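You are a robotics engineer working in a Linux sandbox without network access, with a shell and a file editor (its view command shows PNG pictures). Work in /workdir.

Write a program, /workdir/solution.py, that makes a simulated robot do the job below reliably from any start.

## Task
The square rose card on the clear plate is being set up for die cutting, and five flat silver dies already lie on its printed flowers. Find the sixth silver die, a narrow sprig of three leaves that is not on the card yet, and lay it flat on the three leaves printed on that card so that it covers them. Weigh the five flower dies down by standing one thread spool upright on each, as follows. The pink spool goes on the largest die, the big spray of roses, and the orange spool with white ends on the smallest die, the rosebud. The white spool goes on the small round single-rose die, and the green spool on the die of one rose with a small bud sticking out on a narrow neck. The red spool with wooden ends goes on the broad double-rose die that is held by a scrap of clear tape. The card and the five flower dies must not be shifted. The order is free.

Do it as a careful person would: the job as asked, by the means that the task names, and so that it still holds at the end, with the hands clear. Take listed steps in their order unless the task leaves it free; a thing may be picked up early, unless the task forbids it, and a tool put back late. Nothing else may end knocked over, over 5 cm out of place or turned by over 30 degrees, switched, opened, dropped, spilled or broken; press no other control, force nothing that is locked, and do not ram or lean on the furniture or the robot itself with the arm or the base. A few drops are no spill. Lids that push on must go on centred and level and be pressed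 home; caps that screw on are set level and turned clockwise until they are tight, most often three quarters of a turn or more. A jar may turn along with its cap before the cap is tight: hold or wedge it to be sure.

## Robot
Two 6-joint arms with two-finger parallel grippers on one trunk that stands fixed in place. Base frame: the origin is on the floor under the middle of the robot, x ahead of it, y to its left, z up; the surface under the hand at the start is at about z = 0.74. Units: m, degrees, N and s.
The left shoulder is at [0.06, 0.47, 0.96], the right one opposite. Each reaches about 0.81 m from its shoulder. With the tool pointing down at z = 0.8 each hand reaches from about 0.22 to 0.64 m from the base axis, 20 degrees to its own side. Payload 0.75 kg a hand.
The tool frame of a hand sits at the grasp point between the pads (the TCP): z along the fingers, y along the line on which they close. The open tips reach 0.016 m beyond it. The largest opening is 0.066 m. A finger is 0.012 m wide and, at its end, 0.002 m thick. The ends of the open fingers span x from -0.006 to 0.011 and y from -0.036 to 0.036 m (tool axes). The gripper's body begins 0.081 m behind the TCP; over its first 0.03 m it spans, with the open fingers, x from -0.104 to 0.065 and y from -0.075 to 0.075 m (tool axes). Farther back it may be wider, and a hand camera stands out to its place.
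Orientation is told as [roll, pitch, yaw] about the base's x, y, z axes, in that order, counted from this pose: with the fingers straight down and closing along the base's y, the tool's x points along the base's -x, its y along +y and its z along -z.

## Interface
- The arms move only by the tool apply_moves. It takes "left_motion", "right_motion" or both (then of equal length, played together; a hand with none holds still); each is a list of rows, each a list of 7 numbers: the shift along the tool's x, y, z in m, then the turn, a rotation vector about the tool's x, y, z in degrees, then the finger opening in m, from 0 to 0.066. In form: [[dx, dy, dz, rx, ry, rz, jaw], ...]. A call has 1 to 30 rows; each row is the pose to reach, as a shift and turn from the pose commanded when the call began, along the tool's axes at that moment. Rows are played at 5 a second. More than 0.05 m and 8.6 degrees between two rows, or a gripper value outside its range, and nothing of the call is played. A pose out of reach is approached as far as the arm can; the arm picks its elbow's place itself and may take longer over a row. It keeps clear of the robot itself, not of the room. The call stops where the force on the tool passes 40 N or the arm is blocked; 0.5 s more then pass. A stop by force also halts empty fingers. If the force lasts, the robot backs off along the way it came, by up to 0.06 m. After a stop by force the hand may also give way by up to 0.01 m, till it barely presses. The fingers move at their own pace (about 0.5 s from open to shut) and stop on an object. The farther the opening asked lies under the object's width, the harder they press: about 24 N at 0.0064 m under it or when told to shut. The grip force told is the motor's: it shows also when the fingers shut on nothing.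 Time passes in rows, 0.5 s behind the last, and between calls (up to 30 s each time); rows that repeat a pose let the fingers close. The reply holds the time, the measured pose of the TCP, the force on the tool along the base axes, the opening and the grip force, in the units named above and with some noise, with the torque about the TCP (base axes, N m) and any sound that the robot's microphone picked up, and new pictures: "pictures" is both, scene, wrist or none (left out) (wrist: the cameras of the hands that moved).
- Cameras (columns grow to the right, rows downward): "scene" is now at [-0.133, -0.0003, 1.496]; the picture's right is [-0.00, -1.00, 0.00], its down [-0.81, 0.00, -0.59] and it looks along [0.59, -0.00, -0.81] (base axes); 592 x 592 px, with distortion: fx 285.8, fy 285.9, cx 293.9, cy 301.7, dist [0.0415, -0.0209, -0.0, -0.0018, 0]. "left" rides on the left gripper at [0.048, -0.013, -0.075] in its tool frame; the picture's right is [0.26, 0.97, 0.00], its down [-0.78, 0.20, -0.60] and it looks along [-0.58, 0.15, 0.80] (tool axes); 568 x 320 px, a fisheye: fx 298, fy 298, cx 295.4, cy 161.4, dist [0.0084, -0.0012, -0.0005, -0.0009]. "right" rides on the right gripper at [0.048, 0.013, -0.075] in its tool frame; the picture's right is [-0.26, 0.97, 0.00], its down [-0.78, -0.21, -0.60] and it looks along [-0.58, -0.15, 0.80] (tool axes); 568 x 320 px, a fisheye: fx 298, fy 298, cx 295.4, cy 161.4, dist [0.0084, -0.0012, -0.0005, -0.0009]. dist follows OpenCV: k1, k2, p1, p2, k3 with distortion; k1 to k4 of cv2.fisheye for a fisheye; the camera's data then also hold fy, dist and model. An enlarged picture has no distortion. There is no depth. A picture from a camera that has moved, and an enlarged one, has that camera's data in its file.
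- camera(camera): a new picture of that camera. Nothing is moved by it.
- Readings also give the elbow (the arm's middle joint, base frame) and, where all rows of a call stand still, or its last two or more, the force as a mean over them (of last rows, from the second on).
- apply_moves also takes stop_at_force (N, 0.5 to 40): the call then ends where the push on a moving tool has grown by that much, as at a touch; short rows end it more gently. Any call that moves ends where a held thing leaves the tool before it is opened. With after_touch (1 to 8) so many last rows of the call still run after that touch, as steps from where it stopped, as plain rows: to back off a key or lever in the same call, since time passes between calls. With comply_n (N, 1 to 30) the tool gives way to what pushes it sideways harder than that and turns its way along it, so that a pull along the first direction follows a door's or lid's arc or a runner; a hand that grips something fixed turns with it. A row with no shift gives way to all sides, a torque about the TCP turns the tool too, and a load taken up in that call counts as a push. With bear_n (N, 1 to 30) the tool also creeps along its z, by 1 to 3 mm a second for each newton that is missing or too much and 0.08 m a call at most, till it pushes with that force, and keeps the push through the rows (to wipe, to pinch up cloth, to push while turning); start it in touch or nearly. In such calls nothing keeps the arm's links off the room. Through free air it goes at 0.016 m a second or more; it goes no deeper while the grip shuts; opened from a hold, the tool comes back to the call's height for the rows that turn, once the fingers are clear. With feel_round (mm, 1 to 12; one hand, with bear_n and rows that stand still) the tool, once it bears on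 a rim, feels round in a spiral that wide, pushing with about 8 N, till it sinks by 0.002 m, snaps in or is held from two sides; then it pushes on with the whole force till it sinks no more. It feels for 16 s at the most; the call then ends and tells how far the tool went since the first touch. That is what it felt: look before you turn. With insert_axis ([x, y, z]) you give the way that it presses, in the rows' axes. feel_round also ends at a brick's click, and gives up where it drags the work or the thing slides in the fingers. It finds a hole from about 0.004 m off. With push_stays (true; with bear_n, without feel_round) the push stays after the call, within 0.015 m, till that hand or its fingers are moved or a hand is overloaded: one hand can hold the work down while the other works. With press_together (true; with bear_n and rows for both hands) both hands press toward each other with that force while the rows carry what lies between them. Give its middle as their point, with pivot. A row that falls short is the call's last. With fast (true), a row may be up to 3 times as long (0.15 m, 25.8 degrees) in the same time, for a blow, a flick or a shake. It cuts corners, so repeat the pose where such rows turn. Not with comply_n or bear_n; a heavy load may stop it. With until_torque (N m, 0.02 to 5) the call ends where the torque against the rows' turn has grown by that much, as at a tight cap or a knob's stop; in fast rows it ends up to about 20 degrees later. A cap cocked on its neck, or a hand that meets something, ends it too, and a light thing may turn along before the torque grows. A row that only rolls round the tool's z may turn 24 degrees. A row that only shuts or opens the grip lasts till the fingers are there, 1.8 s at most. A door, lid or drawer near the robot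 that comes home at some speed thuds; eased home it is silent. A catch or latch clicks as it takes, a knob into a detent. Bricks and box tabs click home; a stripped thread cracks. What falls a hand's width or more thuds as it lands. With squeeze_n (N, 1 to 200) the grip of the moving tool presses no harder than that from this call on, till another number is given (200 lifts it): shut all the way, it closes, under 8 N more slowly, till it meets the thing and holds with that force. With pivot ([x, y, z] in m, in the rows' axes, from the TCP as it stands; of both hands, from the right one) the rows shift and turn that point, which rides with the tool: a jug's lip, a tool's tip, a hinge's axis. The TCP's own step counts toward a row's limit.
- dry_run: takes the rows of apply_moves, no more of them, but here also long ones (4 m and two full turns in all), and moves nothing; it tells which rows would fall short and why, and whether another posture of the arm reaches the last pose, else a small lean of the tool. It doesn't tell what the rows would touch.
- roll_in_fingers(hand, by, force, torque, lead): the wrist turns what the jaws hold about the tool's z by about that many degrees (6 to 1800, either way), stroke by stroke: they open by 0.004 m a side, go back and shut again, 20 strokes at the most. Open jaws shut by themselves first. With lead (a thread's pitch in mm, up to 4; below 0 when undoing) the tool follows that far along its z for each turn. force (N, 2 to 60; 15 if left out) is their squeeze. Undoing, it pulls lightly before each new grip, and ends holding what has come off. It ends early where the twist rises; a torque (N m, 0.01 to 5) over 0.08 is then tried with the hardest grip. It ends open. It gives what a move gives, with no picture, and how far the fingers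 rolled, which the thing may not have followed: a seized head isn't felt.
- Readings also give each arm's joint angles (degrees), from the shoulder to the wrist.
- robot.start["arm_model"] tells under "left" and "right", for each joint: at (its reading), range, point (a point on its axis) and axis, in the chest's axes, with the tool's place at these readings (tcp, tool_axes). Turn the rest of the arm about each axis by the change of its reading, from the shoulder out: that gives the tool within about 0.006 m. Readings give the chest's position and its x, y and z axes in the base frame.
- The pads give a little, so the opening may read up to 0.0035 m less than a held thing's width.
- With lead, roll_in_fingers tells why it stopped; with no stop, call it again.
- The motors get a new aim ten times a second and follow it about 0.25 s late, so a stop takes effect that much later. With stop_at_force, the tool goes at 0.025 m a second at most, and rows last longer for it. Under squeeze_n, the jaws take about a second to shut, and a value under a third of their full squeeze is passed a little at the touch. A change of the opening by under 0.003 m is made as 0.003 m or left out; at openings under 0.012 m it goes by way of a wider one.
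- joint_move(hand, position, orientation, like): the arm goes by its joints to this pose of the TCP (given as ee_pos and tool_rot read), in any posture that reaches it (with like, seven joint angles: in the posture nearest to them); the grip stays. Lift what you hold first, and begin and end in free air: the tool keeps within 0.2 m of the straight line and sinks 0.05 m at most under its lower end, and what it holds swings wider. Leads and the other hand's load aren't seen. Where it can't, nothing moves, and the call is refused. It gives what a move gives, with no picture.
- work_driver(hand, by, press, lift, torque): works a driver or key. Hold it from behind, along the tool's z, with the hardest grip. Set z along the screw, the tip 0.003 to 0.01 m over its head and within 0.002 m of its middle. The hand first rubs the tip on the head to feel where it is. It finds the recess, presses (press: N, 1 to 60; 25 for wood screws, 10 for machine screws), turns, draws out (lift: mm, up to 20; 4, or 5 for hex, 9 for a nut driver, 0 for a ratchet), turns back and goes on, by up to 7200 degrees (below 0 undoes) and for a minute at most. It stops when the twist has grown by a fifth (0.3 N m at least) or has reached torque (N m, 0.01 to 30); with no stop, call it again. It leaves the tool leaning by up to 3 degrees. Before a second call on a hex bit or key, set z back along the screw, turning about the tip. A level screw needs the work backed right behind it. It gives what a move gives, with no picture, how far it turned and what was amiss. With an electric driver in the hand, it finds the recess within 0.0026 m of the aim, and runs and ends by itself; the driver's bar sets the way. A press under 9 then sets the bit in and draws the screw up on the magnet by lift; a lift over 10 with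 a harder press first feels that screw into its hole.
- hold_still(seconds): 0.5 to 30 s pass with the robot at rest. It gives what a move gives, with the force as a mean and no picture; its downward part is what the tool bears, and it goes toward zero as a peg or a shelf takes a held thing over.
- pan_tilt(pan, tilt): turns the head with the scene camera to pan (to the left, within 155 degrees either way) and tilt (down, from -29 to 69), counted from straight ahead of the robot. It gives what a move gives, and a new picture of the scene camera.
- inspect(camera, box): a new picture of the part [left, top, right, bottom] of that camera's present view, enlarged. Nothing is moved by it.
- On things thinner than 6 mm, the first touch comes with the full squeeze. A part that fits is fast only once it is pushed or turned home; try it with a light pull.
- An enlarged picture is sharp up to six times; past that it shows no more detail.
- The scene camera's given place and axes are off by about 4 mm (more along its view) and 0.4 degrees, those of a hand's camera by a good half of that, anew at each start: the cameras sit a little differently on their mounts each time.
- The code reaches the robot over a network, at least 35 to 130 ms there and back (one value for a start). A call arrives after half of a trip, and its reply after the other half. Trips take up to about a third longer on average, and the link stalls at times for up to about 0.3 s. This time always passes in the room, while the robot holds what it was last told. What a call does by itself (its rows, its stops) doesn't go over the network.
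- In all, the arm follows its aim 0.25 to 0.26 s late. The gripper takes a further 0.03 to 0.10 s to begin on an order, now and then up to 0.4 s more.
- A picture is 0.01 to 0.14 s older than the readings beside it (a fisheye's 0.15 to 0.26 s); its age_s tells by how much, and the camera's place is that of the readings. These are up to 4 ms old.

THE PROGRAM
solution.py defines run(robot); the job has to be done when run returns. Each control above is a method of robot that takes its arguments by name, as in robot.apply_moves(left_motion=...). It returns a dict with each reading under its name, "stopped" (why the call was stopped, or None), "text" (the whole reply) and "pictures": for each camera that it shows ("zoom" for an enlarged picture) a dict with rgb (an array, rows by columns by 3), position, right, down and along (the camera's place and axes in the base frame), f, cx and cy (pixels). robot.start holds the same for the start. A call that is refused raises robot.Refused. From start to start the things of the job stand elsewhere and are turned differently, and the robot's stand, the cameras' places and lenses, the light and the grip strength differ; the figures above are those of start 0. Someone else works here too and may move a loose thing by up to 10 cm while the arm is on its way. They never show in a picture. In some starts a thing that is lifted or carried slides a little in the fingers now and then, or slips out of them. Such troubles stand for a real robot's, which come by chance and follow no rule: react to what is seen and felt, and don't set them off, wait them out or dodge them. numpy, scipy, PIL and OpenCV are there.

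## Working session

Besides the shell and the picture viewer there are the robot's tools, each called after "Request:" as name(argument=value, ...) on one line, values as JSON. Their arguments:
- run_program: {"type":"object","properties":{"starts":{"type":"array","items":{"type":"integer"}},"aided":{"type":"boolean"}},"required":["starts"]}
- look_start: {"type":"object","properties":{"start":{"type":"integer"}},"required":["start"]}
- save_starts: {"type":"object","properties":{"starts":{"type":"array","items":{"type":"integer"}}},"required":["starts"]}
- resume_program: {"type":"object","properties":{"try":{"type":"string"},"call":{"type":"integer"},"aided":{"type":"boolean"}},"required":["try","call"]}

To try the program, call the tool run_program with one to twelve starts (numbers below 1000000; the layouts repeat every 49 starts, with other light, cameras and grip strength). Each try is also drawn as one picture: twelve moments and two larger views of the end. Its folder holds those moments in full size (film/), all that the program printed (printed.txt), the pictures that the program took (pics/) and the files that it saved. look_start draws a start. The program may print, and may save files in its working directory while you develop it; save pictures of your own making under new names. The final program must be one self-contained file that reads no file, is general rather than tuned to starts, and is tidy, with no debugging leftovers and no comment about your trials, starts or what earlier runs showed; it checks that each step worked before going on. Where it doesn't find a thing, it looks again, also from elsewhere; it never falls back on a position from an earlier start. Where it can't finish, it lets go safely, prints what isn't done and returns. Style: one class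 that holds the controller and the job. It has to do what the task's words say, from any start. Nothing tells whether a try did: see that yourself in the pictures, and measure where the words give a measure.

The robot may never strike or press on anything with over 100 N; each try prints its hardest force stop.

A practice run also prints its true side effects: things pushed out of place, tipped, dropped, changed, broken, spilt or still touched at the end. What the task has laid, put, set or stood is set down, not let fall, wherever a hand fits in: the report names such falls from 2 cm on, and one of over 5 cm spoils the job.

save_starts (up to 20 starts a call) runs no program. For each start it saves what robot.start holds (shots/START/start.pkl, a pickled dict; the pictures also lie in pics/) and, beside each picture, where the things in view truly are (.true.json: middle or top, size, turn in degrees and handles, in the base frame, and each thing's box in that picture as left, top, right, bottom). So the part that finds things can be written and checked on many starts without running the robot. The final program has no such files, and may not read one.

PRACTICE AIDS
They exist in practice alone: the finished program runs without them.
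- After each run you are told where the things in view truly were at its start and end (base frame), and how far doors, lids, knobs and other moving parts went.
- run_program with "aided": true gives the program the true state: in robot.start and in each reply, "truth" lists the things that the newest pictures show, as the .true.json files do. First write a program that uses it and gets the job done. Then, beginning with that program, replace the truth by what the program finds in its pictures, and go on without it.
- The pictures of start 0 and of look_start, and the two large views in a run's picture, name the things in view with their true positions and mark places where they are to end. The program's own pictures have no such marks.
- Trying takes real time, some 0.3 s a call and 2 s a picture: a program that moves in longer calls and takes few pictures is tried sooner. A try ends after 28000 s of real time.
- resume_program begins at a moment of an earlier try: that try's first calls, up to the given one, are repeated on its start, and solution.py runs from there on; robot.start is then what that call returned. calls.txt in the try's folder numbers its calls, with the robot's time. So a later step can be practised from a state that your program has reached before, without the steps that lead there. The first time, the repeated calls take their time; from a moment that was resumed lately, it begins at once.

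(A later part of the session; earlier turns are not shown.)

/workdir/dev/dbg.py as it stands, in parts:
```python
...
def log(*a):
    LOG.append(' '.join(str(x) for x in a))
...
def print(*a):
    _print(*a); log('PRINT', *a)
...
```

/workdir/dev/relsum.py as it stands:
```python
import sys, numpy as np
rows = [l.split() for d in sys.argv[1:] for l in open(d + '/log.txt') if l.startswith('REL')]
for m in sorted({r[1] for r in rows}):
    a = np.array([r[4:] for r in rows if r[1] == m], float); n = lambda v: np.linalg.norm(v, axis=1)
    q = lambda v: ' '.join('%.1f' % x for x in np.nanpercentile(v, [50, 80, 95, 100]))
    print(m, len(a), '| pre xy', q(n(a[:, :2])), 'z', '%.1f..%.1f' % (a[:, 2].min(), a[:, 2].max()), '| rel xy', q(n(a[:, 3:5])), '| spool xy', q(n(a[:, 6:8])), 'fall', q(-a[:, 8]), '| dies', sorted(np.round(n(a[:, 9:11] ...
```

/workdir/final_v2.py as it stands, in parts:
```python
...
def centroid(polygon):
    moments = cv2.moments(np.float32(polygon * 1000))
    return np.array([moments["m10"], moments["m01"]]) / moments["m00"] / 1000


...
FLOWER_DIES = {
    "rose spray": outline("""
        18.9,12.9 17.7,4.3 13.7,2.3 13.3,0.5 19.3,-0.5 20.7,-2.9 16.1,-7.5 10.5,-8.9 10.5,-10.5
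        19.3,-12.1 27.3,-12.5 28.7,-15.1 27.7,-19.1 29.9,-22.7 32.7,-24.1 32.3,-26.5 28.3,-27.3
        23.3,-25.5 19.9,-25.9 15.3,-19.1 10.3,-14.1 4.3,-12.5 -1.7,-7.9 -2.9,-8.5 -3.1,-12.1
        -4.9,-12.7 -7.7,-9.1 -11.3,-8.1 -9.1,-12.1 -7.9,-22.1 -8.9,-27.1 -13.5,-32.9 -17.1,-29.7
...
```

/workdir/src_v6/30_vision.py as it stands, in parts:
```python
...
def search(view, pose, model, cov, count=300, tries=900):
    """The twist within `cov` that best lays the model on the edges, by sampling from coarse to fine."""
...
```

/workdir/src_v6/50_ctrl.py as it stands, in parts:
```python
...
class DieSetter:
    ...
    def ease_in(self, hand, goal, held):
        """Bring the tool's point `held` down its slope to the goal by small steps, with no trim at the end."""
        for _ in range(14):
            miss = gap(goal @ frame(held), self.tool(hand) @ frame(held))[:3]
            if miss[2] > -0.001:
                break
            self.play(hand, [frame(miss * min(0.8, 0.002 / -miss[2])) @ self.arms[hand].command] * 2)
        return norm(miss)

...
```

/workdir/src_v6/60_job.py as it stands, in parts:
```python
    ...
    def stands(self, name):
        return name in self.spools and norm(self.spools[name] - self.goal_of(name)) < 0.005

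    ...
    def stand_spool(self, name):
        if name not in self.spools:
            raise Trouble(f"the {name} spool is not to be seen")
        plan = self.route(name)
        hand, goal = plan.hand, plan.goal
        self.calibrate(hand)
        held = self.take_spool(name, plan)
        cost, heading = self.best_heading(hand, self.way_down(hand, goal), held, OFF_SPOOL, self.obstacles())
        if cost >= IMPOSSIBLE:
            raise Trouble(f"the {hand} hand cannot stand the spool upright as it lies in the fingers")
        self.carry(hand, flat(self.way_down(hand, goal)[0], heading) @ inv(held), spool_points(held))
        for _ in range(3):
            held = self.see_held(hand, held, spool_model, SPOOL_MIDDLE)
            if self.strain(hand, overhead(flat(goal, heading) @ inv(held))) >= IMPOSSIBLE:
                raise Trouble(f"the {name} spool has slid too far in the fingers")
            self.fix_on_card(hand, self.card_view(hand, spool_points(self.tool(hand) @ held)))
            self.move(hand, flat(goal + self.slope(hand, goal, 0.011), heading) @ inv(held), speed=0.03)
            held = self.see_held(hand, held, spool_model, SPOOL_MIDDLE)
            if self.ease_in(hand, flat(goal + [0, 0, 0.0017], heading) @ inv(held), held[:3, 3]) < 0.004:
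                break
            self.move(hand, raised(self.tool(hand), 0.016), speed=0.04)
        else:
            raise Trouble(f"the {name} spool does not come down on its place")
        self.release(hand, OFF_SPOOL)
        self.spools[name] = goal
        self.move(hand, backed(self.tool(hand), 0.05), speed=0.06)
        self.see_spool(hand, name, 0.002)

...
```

```bash
cd /workdir && cat > dev/relsum2.py <<'E'
import sys, numpy as np, collections
rows = [l.split() + [d] for d in sys.argv[1:] for l in open(d + '/log.txt') if l.startswith('REL')]
g = collections.defaultdict(list)
for r in rows: g[-float(r[12])].append((np.hypot(float(r[10]), float(r[11])), np.hypot(float(r[13]), float(r[14]))))
for k in sorted(g): a = np.array(g[k]); print('fall', k, len(a), 'spool xy mean %.1f max %.1f' % (np.nanmean(a[:, 0]), np.nanmax(a[:, 0])), 'dies moved', (a[:, 1] > 0).sum(), 'unseen', np.isnan(a[:, 1]).sum())
g = collections.defaultdict(list)
for r in rows: g[r[2], r[3]].append((r[-1][-3:], -float(r[12]) - float(r[6])))
for k in sorted(g): print(k, ' '.join('%s:%s' % (s, ','.join('%.0f' % f for t, f in g[k] if t == s)) for s in dict(g[k])))
E
python dev/relsum2.py runs/080_*; grep -B14 -A3 "REL D orange" runs/080_start322/log.txt | cut -c1-170; grep -B14 -A3 "REL A orange" runs/080_start337/log.txt | cut -c1-170
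```

```text
fall -0.0 6 spool xy mean 0.3 max 1.0 dies moved 1 unseen 0
fall 1.0 15 spool xy mean 0.4 max 1.0 dies moved 0 unseen 0
fall 2.0 34 spool xy mean 0.8 max 3.6 dies moved 0 unseen 0
fall 3.0 43 spool xy mean 0.7 max 3.6 dies moved 0 unseen 0
fall 4.0 16 spool xy mean 1.2 max 4.0 dies moved 3 unseen 0
fall 5.0 4 spool xy mean 1.4 max 2.2 dies moved 1 unseen 0
fall 6.0 2 spool xy mean 1.0 max 1.0 dies moved 1 unseen 0
('green', 'left') 302:-0 305:1
('green', 'right') 240:2,3,2,1 294:2,2,2,2 302:1,1,2 305:1,2,3 322:3,2,3,2 337:3,3,2,2
('orange', 'left') 240:2
('orange', 'right') 240:2,3,2 294:2,1,2,3 302:1,2,-0,1 305:2,2,1,3 322:4,4,5,5 337:4,2,3,2
('pink', 'left') 240:3,3,3,2 294:3,3,2,3 302:2,3,2,2 305:3,3,2,1
('pink', 'right') 322:3,1,-0,4 337:2,1,2,4
('red', 'left') 240:4,3,3,3 294:2,3,3,3 302:3,2,2,2 305:3,3,2,3 322:4,2,3,4 337:3,1,3,2
('white', 'left') 240:3,1,3,4 294:4 302:2,1,3,2 305:2,3,3,4 322:3 337:6
('white', 'right') 294:3,2,0 322:1,2,2 337:2,3,-0
   #136 card 0.62 n264 d [ 0.3 -0.6  0.6] [-0.1 -0.1 -0. ] at [534.9 -52.6 746.3] yaw -2.2 tilt 0.1
      TRUE thread spool (0.537, -0.099, 0.78, 109.0, 1)
  move c262 t317 r to [534.1 -99.2 794.8] miss [ 0.2 -0.5  0.9] h38 l18
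   #137 spool 0.63 n82 d [ 0.1 -0.   0. ] [-0.1 -0.2  0. ] at [533.1 -99.5 756.6] yaw 37.8 tilt 0.4
   #138 spool 0.63 n82 d [ 0.1 -0.   0. ] [-0.1 -0.2 -0. ] at [533.1 -99.5 756.6] yaw 37.8 tilt 0.4
  see_held c263 t317 [12.6  0.2 35.1] [-17.4  -0.6 -54.6] 0.0231
      TRUE thread spool (0.537, -0.099, 0.779, 109.0, 1)
      TRUE thread spool (0.539, -0.098, 0.777, 109.0, 1)
      TRUE thread spool (0.54, -0.097, 0.776, 109.0, 1)
      TRUE thread spool (0.54, -0.097, 0.773, 109.0, 1)
      TRUE thread spool (0.542, -0.096, 0.772, 109.0, 1)
  ease_in c268 t322 miss [-0.6 -0.2  0.2] elbow 62
      TRUE thread spool (0.54, -0.095, 0.768, 109.0, 0)
      TRUE rosebud die (0.539, -0.095, 0.746, -92.0, 0)
REL D orange right 0.3 -0.4 0.1 -0.6 0.7 -0.1 -2.0 1.0 -4.0 -2.0 2.0
  move c271 t327 r to [ 525.9 -105.2  832.9] miss [-0.4  0.6  3.6] h38 l18
   #139 spool 0.81 n145 d [-1.   1.1 -2.4] [0.3 0.  0. ] at [536.1 -96.  744.1] yaw 0.0 tilt 0.3
route c272 t327 orange right cost 1.0 [18.  38.1] [537.2 -97.1 746.5]
   #146 spool 0.64 n82 d [-0.1  0.2  0.1] [ 0.3 -0.  -0. ] at [483.9 -97.7 763.9] yaw 41.3 tilt 0.5
  see_held c274 t324 [11.6 -0.1 36. ] [-17.9   0.2 -54.4] 0.023
   #147 card 0.78 n336 d [ 0.1  0.2 -0.2] [ 0. -0.  0.] at [486.6 -46.5 745.5] yaw -1.8 tilt 0.0
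      TRUE thread spool (0.486, -0.098, 0.779, -156.0, 0)
  move c276 t326 r to [485.6 -95.3 795.3] miss [1.1 0.1 0.5] h41 l18
      TRUE thread spool (0.486, -0.097, 0.779, -156.0, 0)
   #148 spool 0.66 n84 d [ 0.  -0.1 -0. ] [-0.1  0.  -0. ] at [484.6 -95.3 757. ] yaw 41.4 tilt 0.2
   #149 spool 0.66 n84 d [ 0.  -0.1 -0. ] [-0.1  0.  -0. ] at [484.6 -95.3 757. ] yaw 41.4 tilt 0.2
  see_held c277 t326 [11.6 -0.1 36. ] [-17.9   0.3 -54.4] 0.023
      TRUE thread spool (0.487, -0.097, 0.777, -156.0, 0)
      TRUE thread spool (0.489, -0.095, 0.775, -156.0, 0)
      TRUE thread spool (0.489, -0.095, 0.773, -156.0, 0)
  ease_in c281 t330 miss [ 1.4  0.  -0.9] elbow 78
      TRUE thread spool (0.489, -0.093, 0.768, -156.0, 0)
REL A orange right 0.0 0.0 0.0 1.3 0.6 0.4 -1.0 1.0 -3.0 0.0 0.0
  move c283 t334 r to [ 477.7 -101.7  834.8] miss [0.4 0.8 1.2] h42 l18
   #150 spool 0.76 n136 d [-1.7  0.8 -0.1] [-0.  -0.3  0. ] at [487.7 -91.1 746.4] yaw 0.0 tilt 0.3
route c284 t334 orange right cost 0.7 [18.  41.5] [489.4 -91.8 746.5]
```

```bash
cd /workdir && cat > dev/relsum3.py <<'E'
import sys, re, numpy as np
out = []
for d in sys.argv[1:]:
    for l in open(d + '/log.txt'):
        if 'ease_in' in l: miss = [float(x) for x in re.search(r'\[(.*?)\]', l).group(1).split()]
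        if l.startswith('REL'):
            r = l.split(); h = -float(r[12]) - float(r[6]); out.append((int(d[-3:]), r[3] == 'left', h, 1.7 - miss[2], h - (1.7 - miss[2])))
a = np.array(out, float)
print('true gap %.2f sd %.2f | believed %.2f sd %.2f | error %.2f sd %.2f' % tuple(x for c in (2, 3, 4) for x in (a[:, c].mean(), a[:, c].std())))
print(np.histogram(a[:, 3], np.arange(-1, 4, .5)))
for s in sorted(set(a[:, 0])):
    for left in (0, 1):
        b = a[(a[:, 0] == s) & (a[:, 1] == left), 4]; print(int(s), 'RL'[left], '%.1f sd %.1f' % (b.mean(), b.std()), end=' | ')
E
python dev/relsum3.py runs/080_*
```

```text
true gap 2.40 sd 1.05 | believed 1.90 sd 0.71 | error 0.50 sd 0.75
(array([ 1,  2,  2,  5, 16, 24, 39, 31,  0]), array([-1. , -0.5,  0. ,  0.5,  1. ,  1.5,  2. ,  2.5,  3. ,  3.5]))
240 R -0.1 sd 0.4 | 240 L 0.6 sd 0.5 | 294 R -0.0 sd 0.3 | 294 L 0.7 sd 0.5 | 302 R -0.6 sd 0.3 | 302 L 0.3 sd 0.4 | 305 R 0.2 sd 0.3 | 305 L 0.7 sd 0.3 | 322 R 1.0 sd 1.0 | 322 L 1.7 sd 0.4 | 337 R 0.3 sd 0.5 | 337 L 1.4 sd 1.1 | 
```

```bash
cd /workdir && python - <<'E'
import importlib.util, cv2, numpy as np
s = importlib.util.spec_from_file_location('f', 'final_v2.py'); f = importlib.util.module_from_spec(s); s.loader.exec_module(f)
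for n, p in f.FLOWER_DIES.items():
    c = f.centroid(p); print(n, np.round(c*1000,1), 'inradius %.1f' % cv2.pointPolygonTest(np.float32(p*1000), tuple(map(float, c*1000)), True))
E
grep -n "miss\[2\] > -0.001\|0, 0, 0.0017\|goal_of(name)) < 0.005" src/*.py
sed -i 's/if miss\[2\] > -0.001:/if miss[2] > -0.0005:/' src/50_ctrl.py
sed -i 's/goal + \[0, 0, 0.0017\]/goal + [0, 0, 0.0013]/; s/goal_of(name)) < 0.005/goal_of(name)) < 0.008/' src/60_job.py
diff -r src src_v6; sed -i 's/^MODES = .*/MODES = "AAAA"/' dev/rel.py; ./build.sh dev/dbg.py dev/rel.py
```

```text
rose spray [-22.3  21.1] inradius 19.1
double rose [38.4 43.5] inradius 14.8
single rose [ 51.7 -12.2] inradius 15.5
rose and bud [-44.4 -44.2] inradius 10.5
rosebud [  4.3 -45. ] inradius 9.8
src/50_ctrl.py:196:            if miss[2] > -0.001:
src/60_job.py:318:        return name in self.spools and norm(self.spools[name] - self.goal_of(name)) < 0.005
src/60_job.py:396:            if self.ease_in(hand, flat(goal + [0, 0, 0.0017], heading) @ inv(held), held[:3, 3]) < 0.004:
diff -r src/50_ctrl.py src_v6/50_ctrl.py
196c196
<             if miss[2] > -0.0005:
---
>             if miss[2] > -0.001:
diff -r src/60_job.py src_v6/60_job.py
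318c318
<         return name in self.spools and norm(self.spools[name] - self.goal_of(name)) < 0.008
---
>         return name in self.spools and norm(self.spools[name] - self.goal_of(name)) < 0.005
396c396
<             if self.ease_in(hand, flat(goal + [0, 0, 0.0013], heading) @ inv(held), held[:3, 3]) < 0.004:
---
>             if self.ease_in(hand, flat(goal + [0, 0, 0.0017], heading) @ inv(held), held[:3, 3]) < 0.004:
```

Request:
run_program(starts=[337,302,240,294,305,322], aided=true)

```text
start 337: the program ran to its end; ended at 565 s after 488 calls; force stops 0; side effects: none; picture: runs/081_start337/film.png
truly, at the start (base frame, m): leaf trio die middle [0.521, -0.301, 0.837], turned -90.0 degrees; leaves printed on the pink topper top [0.525, -0.106, 0.746], turned -92.0 degrees; thread spool middle [0.325, 0.094, 0.762], turned 11.0 degrees; rose spray die middle [0.47, -0.029, 0.746], turned -92.0 degrees; thread spool middle [0.335, -0.2, 0.762], turned 96.0 degrees; rose and bud die middle [0.444, -0.088, 0.746], turned -92.0 degrees; thread spool middle [0.295, 0.018, 0.762], turned 35.0 degrees; double rose die middle [0.528, -0.007, 0.746], turned -92.0 degrees; thread spool middle [0.42, 0.196, 0.762], turned 26.0 degrees; single rose die middle [0.54, -0.064, 0.746], turned -92.0 degrees; thread spool middle [0.329, -0.088, 0.762], turned -143.0 degrees; rosebud die middle [0.492, -0.098, 0.746], turned -92.0 degrees; lamp head middle [0.627, 0.113, 1.196], turned to -0.0 degrees (shut 0.0, open 60.0); brown non-stick liner middle [0.474, -0.016, 0.74], turned -90.0 degrees; scored cutting plate middle [0.468, -0.049, 0.744], turned -91.0 degrees; pink rose topper card middle [0.489, -0.049, 0.746], turned -92.0 degrees
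truly, at the end (base frame, m): leaf trio die middle [0.521, -0.301, 0.837], turned -90.0 degrees; leaves printed on the pink topper top [0.525, -0.106, 0.746], turned -92.0 degrees; thread spool middle [0.467, -0.026, 0.768], turned 24.0 degrees; rose spray die middle [0.469, -0.028, 0.746], turned -92.0 degrees; thread spool middle [0.442, -0.091, 0.768], turned 68.0 degrees; rose and bud die middle [0.444, -0.089, 0.746], turned -92.0 degrees; thread spool middle [0.527, -0.006, 0.768], turned 56.0 degrees; double rose die middle [0.528, -0.007, 0.746], turned -92.0 degrees; thread spool middle [0.54, -0.063, 0.768], turned -48.0 degrees; single rose die middle [0.538, -0.064, 0.746], turned -92.0 degrees; thread spool middle [0.491, -0.094, 0.768], turned -156.0 degrees; rosebud die middle [0.491, -0.098, 0.746], turned -92.0 degrees; scored cutting plate middle [0.468, -0.049, 0.744], turned -91.0 degrees; pink rose topper card middle [0.489, -0.049, 0.746], turned -92.0 degrees; brown non-stick liner middle [0.474, -0.016, 0.74], turned -90.0 degrees; pink silicone mat middle [0.508, -0.038, 0.741], turned -90.0 degrees
truly, parts that move: lamp head turns from 0 (shut) to 60 (open) degrees: -0 at the start, -0 to -0 on the way, -0 at the end
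the red spool is not where it was seen

start 302: the program ran to its end; ended at 562 s after 487 calls; force stops 0; side effects: none; picture: runs/081_start302/film.png
truly, at the start (base frame, m): leaf trio die middle [0.571, -0.201, 0.837], turned -90.0 degrees; leaves printed on the pink topper top [0.575, -0.006, 0.746], turned -92.0 degrees; thread spool middle [0.364, 0.29, 0.762], turned 24.0 degrees; rose spray die middle [0.52, 0.071, 0.746], turned -92.0 degrees; thread spool middle [0.364, -0.053, 0.762], turned -93.0 degrees; rose and bud die middle [0.494, 0.012, 0.746], turned -92.0 degrees; thread spool middle [0.358, 0.125, 0.762], turned -124.0 degrees; double rose die middle [0.578, 0.093, 0.746], turned -92.0 degrees; thread spool middle [0.425, 0.296, 0.762], turned -142.0 degrees; single rose die middle [0.59, 0.036, 0.746], turned -92.0 degrees; thread spool middle [0.352, 0.052, 0.762], turned -78.0 degrees; rosebud die middle [0.542, 0.002, 0.746], turned -92.0 degrees; brown non-stick liner middle [0.524, 0.084, 0.74], turned -90.0 degrees; scored cutting plate middle [0.518, 0.051, 0.744], turned -91.0 degrees; pink rose topper card middle [0.539, 0.051, 0.746], turned -92.0 degrees; pink silicone mat middle [0.558, 0.063, 0.741], turned -90.0 degrees
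truly, at the end (base frame, m): leaf trio die middle [0.571, -0.201, 0.837], turned -90.0 degrees; thread spool middle [0.516, 0.073, 0.768], turned 55.0 degrees; rose spray die middle [0.518, 0.071, 0.746], turned -92.0 degrees; thread spool middle [0.493, 0.008, 0.768], turned -59.0 degrees; rose and bud die middle [0.493, 0.01, 0.746], turned -92.0 degrees; thread spool middle [0.578, 0.095, 0.768], turned -70.0 degrees; double rose die middle [0.577, 0.095, 0.746], turned -92.0 degrees; thread spool middle [0.587, 0.038, 0.768], turned -75.0 degrees; single rose die middle [0.585, 0.041, 0.746], turned -92.0 degrees; thread spool middle [0.54, 0.006, 0.768], turned -94.0 degrees; rosebud die middle [0.541, 0.0, 0.746], turned -92.0 degrees; scored cutting plate middle [0.518, 0.051, 0.744], turned -91.0 degrees; pink rose topper card middle [0.539, 0.051, 0.746], turned -92.0 degrees; brown non-stick liner middle [0.524, 0.084, 0.74], turned -90.0 degrees; pink silicone mat middle [0.558, 0.063, 0.741], turned -90.0 degrees; low-tack tape piece middle [0.594, 0.111, 0.746], turned -90.0 degrees
truly, parts that move: lamp switch turns from -9 (shut) to 9 (open) degrees: 9 at the start, 9 to 9 on the way, 9 at the end
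the orange spool is not where it was seen

start 240: the program ran to its end; ended at 544 s after 482 calls; force stops 0; side effects: none; picture: runs/081_start240/film.png
truly, at the start (base frame, m): leaf trio die middle [0.521, -0.201, 0.837], turned -90.0 degrees; leaves printed on the pink topper top [0.525, -0.006, 0.746], turned -92.0 degrees; thread spool middle [0.318, 0.298, 0.762], turned -80.0 degrees; rose spray die middle [0.47, 0.071, 0.746], turned -92.0 degrees; thread spool middle [0.305, -0.129, 0.762], turned 34.0 degrees; rose and bud die middle [0.444, 0.012, 0.746], turned -92.0 degrees; thread spool middle [0.331, 0.142, 0.762], turned 108.0 degrees; double rose die middle [0.528, 0.093, 0.746], turned -92.0 degrees; thread spool middle [0.45, 0.293, 0.762], turned 34.0 degrees; single rose die middle [0.54, 0.036, 0.746], turned -92.0 degrees; thread spool middle [0.311, -0.024, 0.762], turned 37.0 degrees; rosebud die middle [0.492, 0.002, 0.746], turned -92.0 degrees; lamp head middle [0.627, 0.213, 1.196], turned to -0.0 degrees (shut 0.0, open 60.0); brown non-stick liner middle [0.474, 0.084, 0.74], turned -90.0 degrees; scored cutting plate middle [0.468, 0.051, 0.744], turned -91.0 degrees; pink rose topper card middle [0.489, 0.051, 0.746], turned -92.0 degrees
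truly, at the end (base frame, m): leaf trio die middle [0.521, -0.201, 0.837], turned -90.0 degrees; thread spool middle [0.466, 0.073, 0.768], turned -100.0 degrees; rose spray die middle [0.47, 0.073, 0.746], turned -92.0 degrees; thread spool middle [0.443, 0.008, 0.768], turned -19.0 degrees; rose and bud die middle [0.444, 0.011, 0.746], turned -92.0 degrees; thread spool middle [0.527, 0.094, 0.768], turned 130.0 degrees; double rose die middle [0.531, 0.098, 0.746], turned -93.0 degrees; thread spool middle [0.539, 0.037, 0.768], turned -45.0 degrees; single rose die middle [0.54, 0.036, 0.746], turned -92.0 degrees; thread spool middle [0.493, 0.006, 0.768], turned 3.0 degrees; rosebud die middle [0.49, -0.002, 0.746], turned -93.0 degrees; scored cutting plate middle [0.468, 0.051, 0.744], turned -91.0 degrees; pink rose topper card middle [0.489, 0.051, 0.746], turned -92.0 degrees; brown non-stick liner middle [0.474, 0.084, 0.74], turned -90.0 degrees; pink silicone mat middle [0.508, 0.062, 0.741], turned -90.0 degrees; bead jar lid middle [0.52, -0.2, 0.829], turned -90.0 degrees
truly, parts that move: lamp head turns from 0 (shut) to 60 (open) degrees: -0 at the start, -0 to -0 on the way, -0 at the end; lamp switch turns from -9 (shut) to 9 (open) degrees: 9 at the start, 9 to 9 on the way, 9 at the end
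the white spool is not where it was seen

start 294: the program ran to its end; ended at 604 s after 502 calls; force stops 0; side effects: none; picture: runs/081_start294/film.png
truly, at the start (base frame, m): leaf trio die middle [0.521, -0.251, 0.837], turned -90.0 degrees; leaves printed on the pink topper top [0.525, -0.056, 0.746], turned -92.0 degrees; thread spool middle [0.334, 0.247, 0.762], turned 1.0 degrees; rose spray die middle [0.47, 0.021, 0.746], turned -92.0 degrees; thread spool middle [0.329, -0.163, 0.762], turned -43.0 degrees; rose and bud die middle [0.444, -0.038, 0.746], turned -92.0 degrees; thread spool middle [0.329, 0.17, 0.762], turned 46.0 degrees; double rose die middle [0.528, 0.043, 0.746], turned -92.0 degrees; thread spool middle [0.403, 0.25, 0.762], turned 99.0 degrees; single rose die middle [0.54, -0.014, 0.746], turned -92.0 degrees; thread spool middle [0.296, -0.067, 0.762], turned 156.0 degrees; rosebud die middle [0.492, -0.048, 0.746], turned -92.0 degrees; lamp head middle [0.627, 0.163, 1.196], turned to -0.0 degrees (shut 0.0, open 60.0); brown non-stick liner middle [0.474, 0.034, 0.74], turned -90.0 degrees; scored cutting plate middle [0.468, 0.001, 0.744], turned -91.0 degrees; pink rose topper card middle [0.489, 0.001, 0.746], turned -92.0 degrees
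truly, at the end (base frame, m): leaf trio die middle [0.521, -0.251, 0.837], turned -90.0 degrees; leaves printed on the pink topper top [0.525, -0.056, 0.746], turned -92.0 degrees; thread spool middle [0.466, 0.022, 0.768], turned 43.0 degrees; rose spray die middle [0.468, 0.022, 0.746], turned -91.0 degrees; thread spool middle [0.443, -0.042, 0.768], turned -65.0 degrees; rose and bud die middle [0.444, -0.038, 0.746], turned -92.0 degrees; thread spool middle [0.528, 0.043, 0.768], turned 101.0 degrees; double rose die middle [0.524, 0.046, 0.746], turned -93.0 degrees; thread spool middle [0.539, -0.015, 0.768], turned 23.0 degrees; single rose die middle [0.537, -0.017, 0.746], turned -92.0 degrees; thread spool middle [0.492, -0.043, 0.768], turned 121.0 degrees; rosebud die middle [0.493, -0.05, 0.746], turned -91.0 degrees; scored cutting plate middle [0.468, 0.001, 0.744], turned -91.0 degrees; pink rose topper card middle [0.489, 0.001, 0.746], turned -92.0 degrees; brown non-stick liner middle [0.474, 0.034, 0.74], turned -90.0 degrees; pink silicone mat middle [0.508, 0.013, 0.741], turned -90.0 degrees
truly, parts that move: lamp head turns from 0 (shut) to 60 (open) degrees: -0 at the start, -0 to -0 on the way, -0 at the end; lamp switch turns from -9 (shut) to 9 (open) degrees: 9 at the start, 9 to 9 on the way, 9 at the end

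start 305: the program ran to its end; ended at 564 s after 491 calls; force stops 0; side effects: none; picture: runs/081_start305/film.png
truly, at the start (base frame, m): leaf trio die middle [0.471, -0.201, 0.837], turned -90.0 degrees; leaves printed on the pink topper top [0.475, -0.006, 0.746], turned -92.0 degrees; thread spool middle [0.245, 0.265, 0.762], turned -38.0 degrees; rose spray die middle [0.42, 0.071, 0.746], turned -92.0 degrees; thread spool middle [0.262, -0.062, 0.762], turned -84.0 degrees; rose and bud die middle [0.394, 0.012, 0.746], turned -92.0 degrees; thread spool middle [0.247, 0.197, 0.762], turned 6.0 degrees; double rose die middle [0.478, 0.093, 0.746], turned -92.0 degrees; thread spool middle [0.317, 0.298, 0.762], turned 60.0 degrees; single rose die middle [0.49, 0.036, 0.746], turned -92.0 degrees; thread spool middle [0.256, 0.049, 0.762], turned 134.0 degrees; rosebud die middle [0.442, 0.002, 0.746], turned -92.0 degrees; lamp head middle [0.577, 0.213, 1.196], turned to -0.0 degrees (shut 0.0, open 60.0); brown non-stick liner middle [0.424, 0.084, 0.74], turned -90.0 degrees; scored cutting plate middle [0.418, 0.051, 0.744], turned -91.0 degrees; pink rose topper card middle [0.439, 0.051, 0.746], turned -92.0 degrees
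truly, at the end (base frame, m): leaf trio die middle [0.471, -0.201, 0.837], turned -90.0 degrees; thread spool middle [0.417, 0.073, 0.768], turned 52.0 degrees; rose spray die middle [0.419, 0.072, 0.746], turned -92.0 degrees; thread spool middle [0.393, 0.009, 0.768], turned -19.0 degrees; rose and bud die middle [0.394, 0.011, 0.746], turned -92.0 degrees; thread spool middle [0.478, 0.093, 0.768], turned 50.0 degrees; double rose die middle [0.479, 0.094, 0.746], turned -93.0 degrees; thread spool middle [0.489, 0.037, 0.768], turned 120.0 degrees; single rose die middle [0.486, 0.039, 0.746], turned -92.0 degrees; thread spool middle [0.441, 0.006, 0.768], turned 83.0 degrees; rosebud die middle [0.444, -0.001, 0.746], turned -93.0 degrees; scored cutting plate middle [0.418, 0.051, 0.744], turned -91.0 degrees; pink rose topper card middle [0.439, 0.051, 0.746], turned -92.0 degrees; brown non-stick liner middle [0.424, 0.084, 0.74], turned -90.0 degrees; pink silicone mat middle [0.458, 0.062, 0.741], turned -90.0 degrees; bead jar lid middle [0.47, -0.2, 0.829], turned -90.0 degrees
truly, parts that move: lamp head turns from 0 (shut) to 60 (open) degrees: -0 at the start, -0 to -0 on the way, -0 at the end
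the red spool is not where it was seen

start 322: the program ran to its end; ended at 579 s after 507 calls; force stops 0; side effects: none; picture: runs/081_start322/film.png
truly, at the start (base frame, m): leaf trio die middle [0.571, -0.301, 0.837], turned -90.0 degrees; leaves printed on the pink topper top [0.575, -0.106, 0.746], turned -92.0 degrees; thread spool middle [0.366, 0.103, 0.762], turned 68.0 degrees; rose spray die middle [0.52, -0.029, 0.746], turned -92.0 degrees; thread spool middle [0.387, -0.183, 0.762], turned 9.0 degrees; rose and bud die middle [0.494, -0.088, 0.746], turned -92.0 degrees; thread spool middle [0.375, 0.038, 0.762], turned -5.0 degrees; double rose die middle [0.578, -0.007, 0.746], turned -92.0 degrees; thread spool middle [0.49, 0.15, 0.762], turned -116.0 degrees; single rose die middle [0.59, -0.064, 0.746], turned -92.0 degrees; thread spool middle [0.38, -0.123, 0.762], turned 138.0 degrees; rosebud die middle [0.542, -0.098, 0.746], turned -92.0 degrees; bead jar lid middle [0.57, -0.3, 0.829], turned -90.0 degrees; bead jar middle [0.57, -0.3, 0.786], turned -90.0 degrees; brown non-stick liner middle [0.524, -0.016, 0.74], turned -90.0 degrees; scored cutting plate middle [0.518, -0.049, 0.744], turned -91.0 degrees
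truly, at the end (base frame, m): leaf trio die middle [0.571, -0.301, 0.837], turned -90.0 degrees; leaves printed on the pink topper top [0.575, -0.106, 0.746], turned -92.0 degrees; thread spool middle [0.516, -0.028, 0.768], turned 52.0 degrees; rose spray die middle [0.519, -0.029, 0.746], turned -92.0 degrees; thread spool middle [0.493, -0.091, 0.768], turned -1.0 degrees; rose and bud die middle [0.493, -0.089, 0.746], turned -92.0 degrees; thread spool middle [0.578, -0.005, 0.768], turned 56.0 degrees; double rose die middle [0.575, -0.001, 0.746], turned -92.0 degrees; thread spool middle [0.589, -0.063, 0.768], turned 165.0 degrees; single rose die middle [0.589, -0.063, 0.746], turned -92.0 degrees; thread spool middle [0.541, -0.094, 0.768], turned 107.0 degrees; rosebud die middle [0.541, -0.096, 0.746], turned -92.0 degrees; scored cutting plate middle [0.518, -0.049, 0.744], turned -91.0 degrees; pink rose topper card middle [0.538, -0.049, 0.746], turned -92.0 degrees; brown non-stick liner middle [0.524, -0.016, 0.74], turned -90.0 degrees; pink silicone mat middle [0.558, -0.038, 0.741], turned -90.0 degrees
```

```bash
cd /workdir && python dev/relsum.py runs/081_*; python dev/relsum2.py runs/081_* | grep fall; python dev/relsum3.py runs/081_* | sed 's/^/ (goal offset 0.4) /'; cat > dev/phase.py <<'E'
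import sys, re, collections, numpy as np
c = collections.defaultdict(list)
for d in sys.argv[1:]:
    L = open(d + '/log.txt').read().splitlines()
    for i, l in enumerate(L):
        if 'TRUE' in l and (' die' in l or 'card' in l) and 'leaf' not in l:
            nxt = next((m.split()[0] for m in L[i + 1:] if 'TRUE' not in m and '#' not in m), 'end')
            prev = next((m.split()[0] for m in L[i::-1] if 'TRUE' not in m and '#' not in m), 'end')
            c[prev + '>' + nxt].append(d[-3:] + ':' + l.split()[1])
for k, v in c.items(): print(k, len(v), v if len(v) < 12 else '')
E
echo; python dev/phase.py runs/080_*; echo; python dev/phase.py runs/081_*; grep -h -B3 PRINT runs/081_*/log.txt | cut -c1-150
```

```text
A 116 | pre xy 0.0 0.0 0.0 0.0 z 0.0..0.0 | rel xy 0.6 1.2 1.7 2.7 | spool xy 0.0 1.0 2.2 4.2 fall 1.0 2.0 3.0 4.0 | dies [1.0, 1.4]
fall -0.0 20 spool xy mean 0.1 max 1.0 dies moved 1 unseen 0
fall 1.0 40 spool xy mean 0.5 max 2.2 dies moved 0 unseen 0
fall 2.0 47 spool xy mean 0.8 max 3.6 dies moved 1 unseen 0
fall 3.0 8 spool xy mean 2.0 max 4.2 dies moved 0 unseen 0
fall 4.0 1 spool xy mean 0.0 max 0.0 dies moved 0 unseen 0
 (goal offset 0.4) true gap 1.40 sd 0.88 | believed 1.48 sd 0.60 | error -0.08 sd 0.67
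 (goal offset 0.4) (array([ 0,  3,  8, 10, 18, 48, 29,  0,  0]), array([-1. , -0.5,  0. ,  0.5,  1. ,  1.5,  2. ,  2.5,  3. ,  3.5]))
 (goal offset 0.4) 240 R -0.5 sd 0.5 | 240 L 0.1 sd 0.7 | 294 R -0.4 sd 0.4 | 294 L 0.0 sd 0.4 | 302 R -1.1 sd 0.4 | 302 L -0.3 sd 0.5 | 305 R -0.4 sd 0.4 | 305 L 0.4 sd 0.5 | 322 R -0.1 sd 0.5 | 322 L 0.9 sd 0.6 | 337 R -0.2 sd 0.4 | 337 L 1.2 sd 0.4 | 
settle>grip 42 
grip>move 33 
ease_in>REL 7 ['302:single', '302:single', '305:rosebud', '322:rosebud', '322:rosebud', '322:rosebud', '337:rosebud']

settle>grip 36 
grip>move 38 
ease_in>REL 3 ['294:rose', '302:double', '322:double']
see_held>ease_in 1 ['302:double']
      TRUE thread spool (0.375, 0.258, 0.762, 43.0, 0)
  move c21 t27 l to [444.8 308.4 811.8] miss [-0.4 -1.   0.2] h-74 l22
   #15 spool 0.13 n25 d [-1.4  6.6 -4.4] [-0.4 -0.  -0. ] at [447.6 299.8 735.1] yaw 0.0 tilt 0.4
PRINT the white spool is not where it was seen
--
  FLY fly c224 t264 1.4
      TRUE thread spool (0.365, 0.125, 0.762, -77.0, 0)
   #120 spool 0.29 n55 d [-6.3  3.4  3.8] [-0.1  0.2  0. ] at [336.1  54.2 744.1] yaw 0.0 tilt 0.2
PRINT the orange spool is not where it was seen
--
      TRUE thread spool (0.266, 0.131, 0.762, 5.0, 0)
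  move c117 t135 l to [259.  206.1 814. ] miss [-0.  -0.3  0.4] h-125 l18
   #66 spool 0.17 n30 d [ 7.5 -3.4 -2.5] [ 0.5  0.8 -0. ] at [259.6 192.7 738.2] yaw 0.0 tilt 0.9
PRINT the red spool is not where it was seen
--
      TRUE thread spool (0.321, -0.044, 0.762, 30.0, 0)
  move c127 t158 l to [301.5  36.7 808.1] miss [-0.4 -0.2  0.5] h-103 l26
   #69 spool 0.25 n47 d [-0.4  2.3 -5.3] [-0.5 -0.3  0. ] at [296.9  20.3 731.7] yaw 0.0 tilt 0.6
PRINT the red spool is not where it was seen
```

```bash
cd /workdir && sed -i 's/goal + \[0, 0, 0.0013\]/goal + [0, 0, 0.0016]/' src/60_job.py && ./build.sh && diff solution.py final_v2.py; cp solution.py final_v3.py && rm -rf src_v7 && cp -r src src_v7 && python -m pyflakes solution.py 2>/dev/null; grep -n "open(\|pickle\|truth" solution.py
```

```text
819c819
<             if miss[2] > -0.0005:
---
>             if miss[2] > -0.001:
1347c1347
<         return name in self.spools and norm(self.spools[name] - self.goal_of(name)) < 0.008
---
>         return name in self.spools and norm(self.spools[name] - self.goal_of(name)) < 0.005
1425c1425
<             if self.ease_in(hand, flat(goal + [0, 0, 0.0016], heading) @ inv(held), held[:3, 3]) < 0.004:
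---
>             if self.ease_in(hand, flat(goal + [0, 0, 0.0017], heading) @ inv(held), held[:3, 3]) < 0.004:
```

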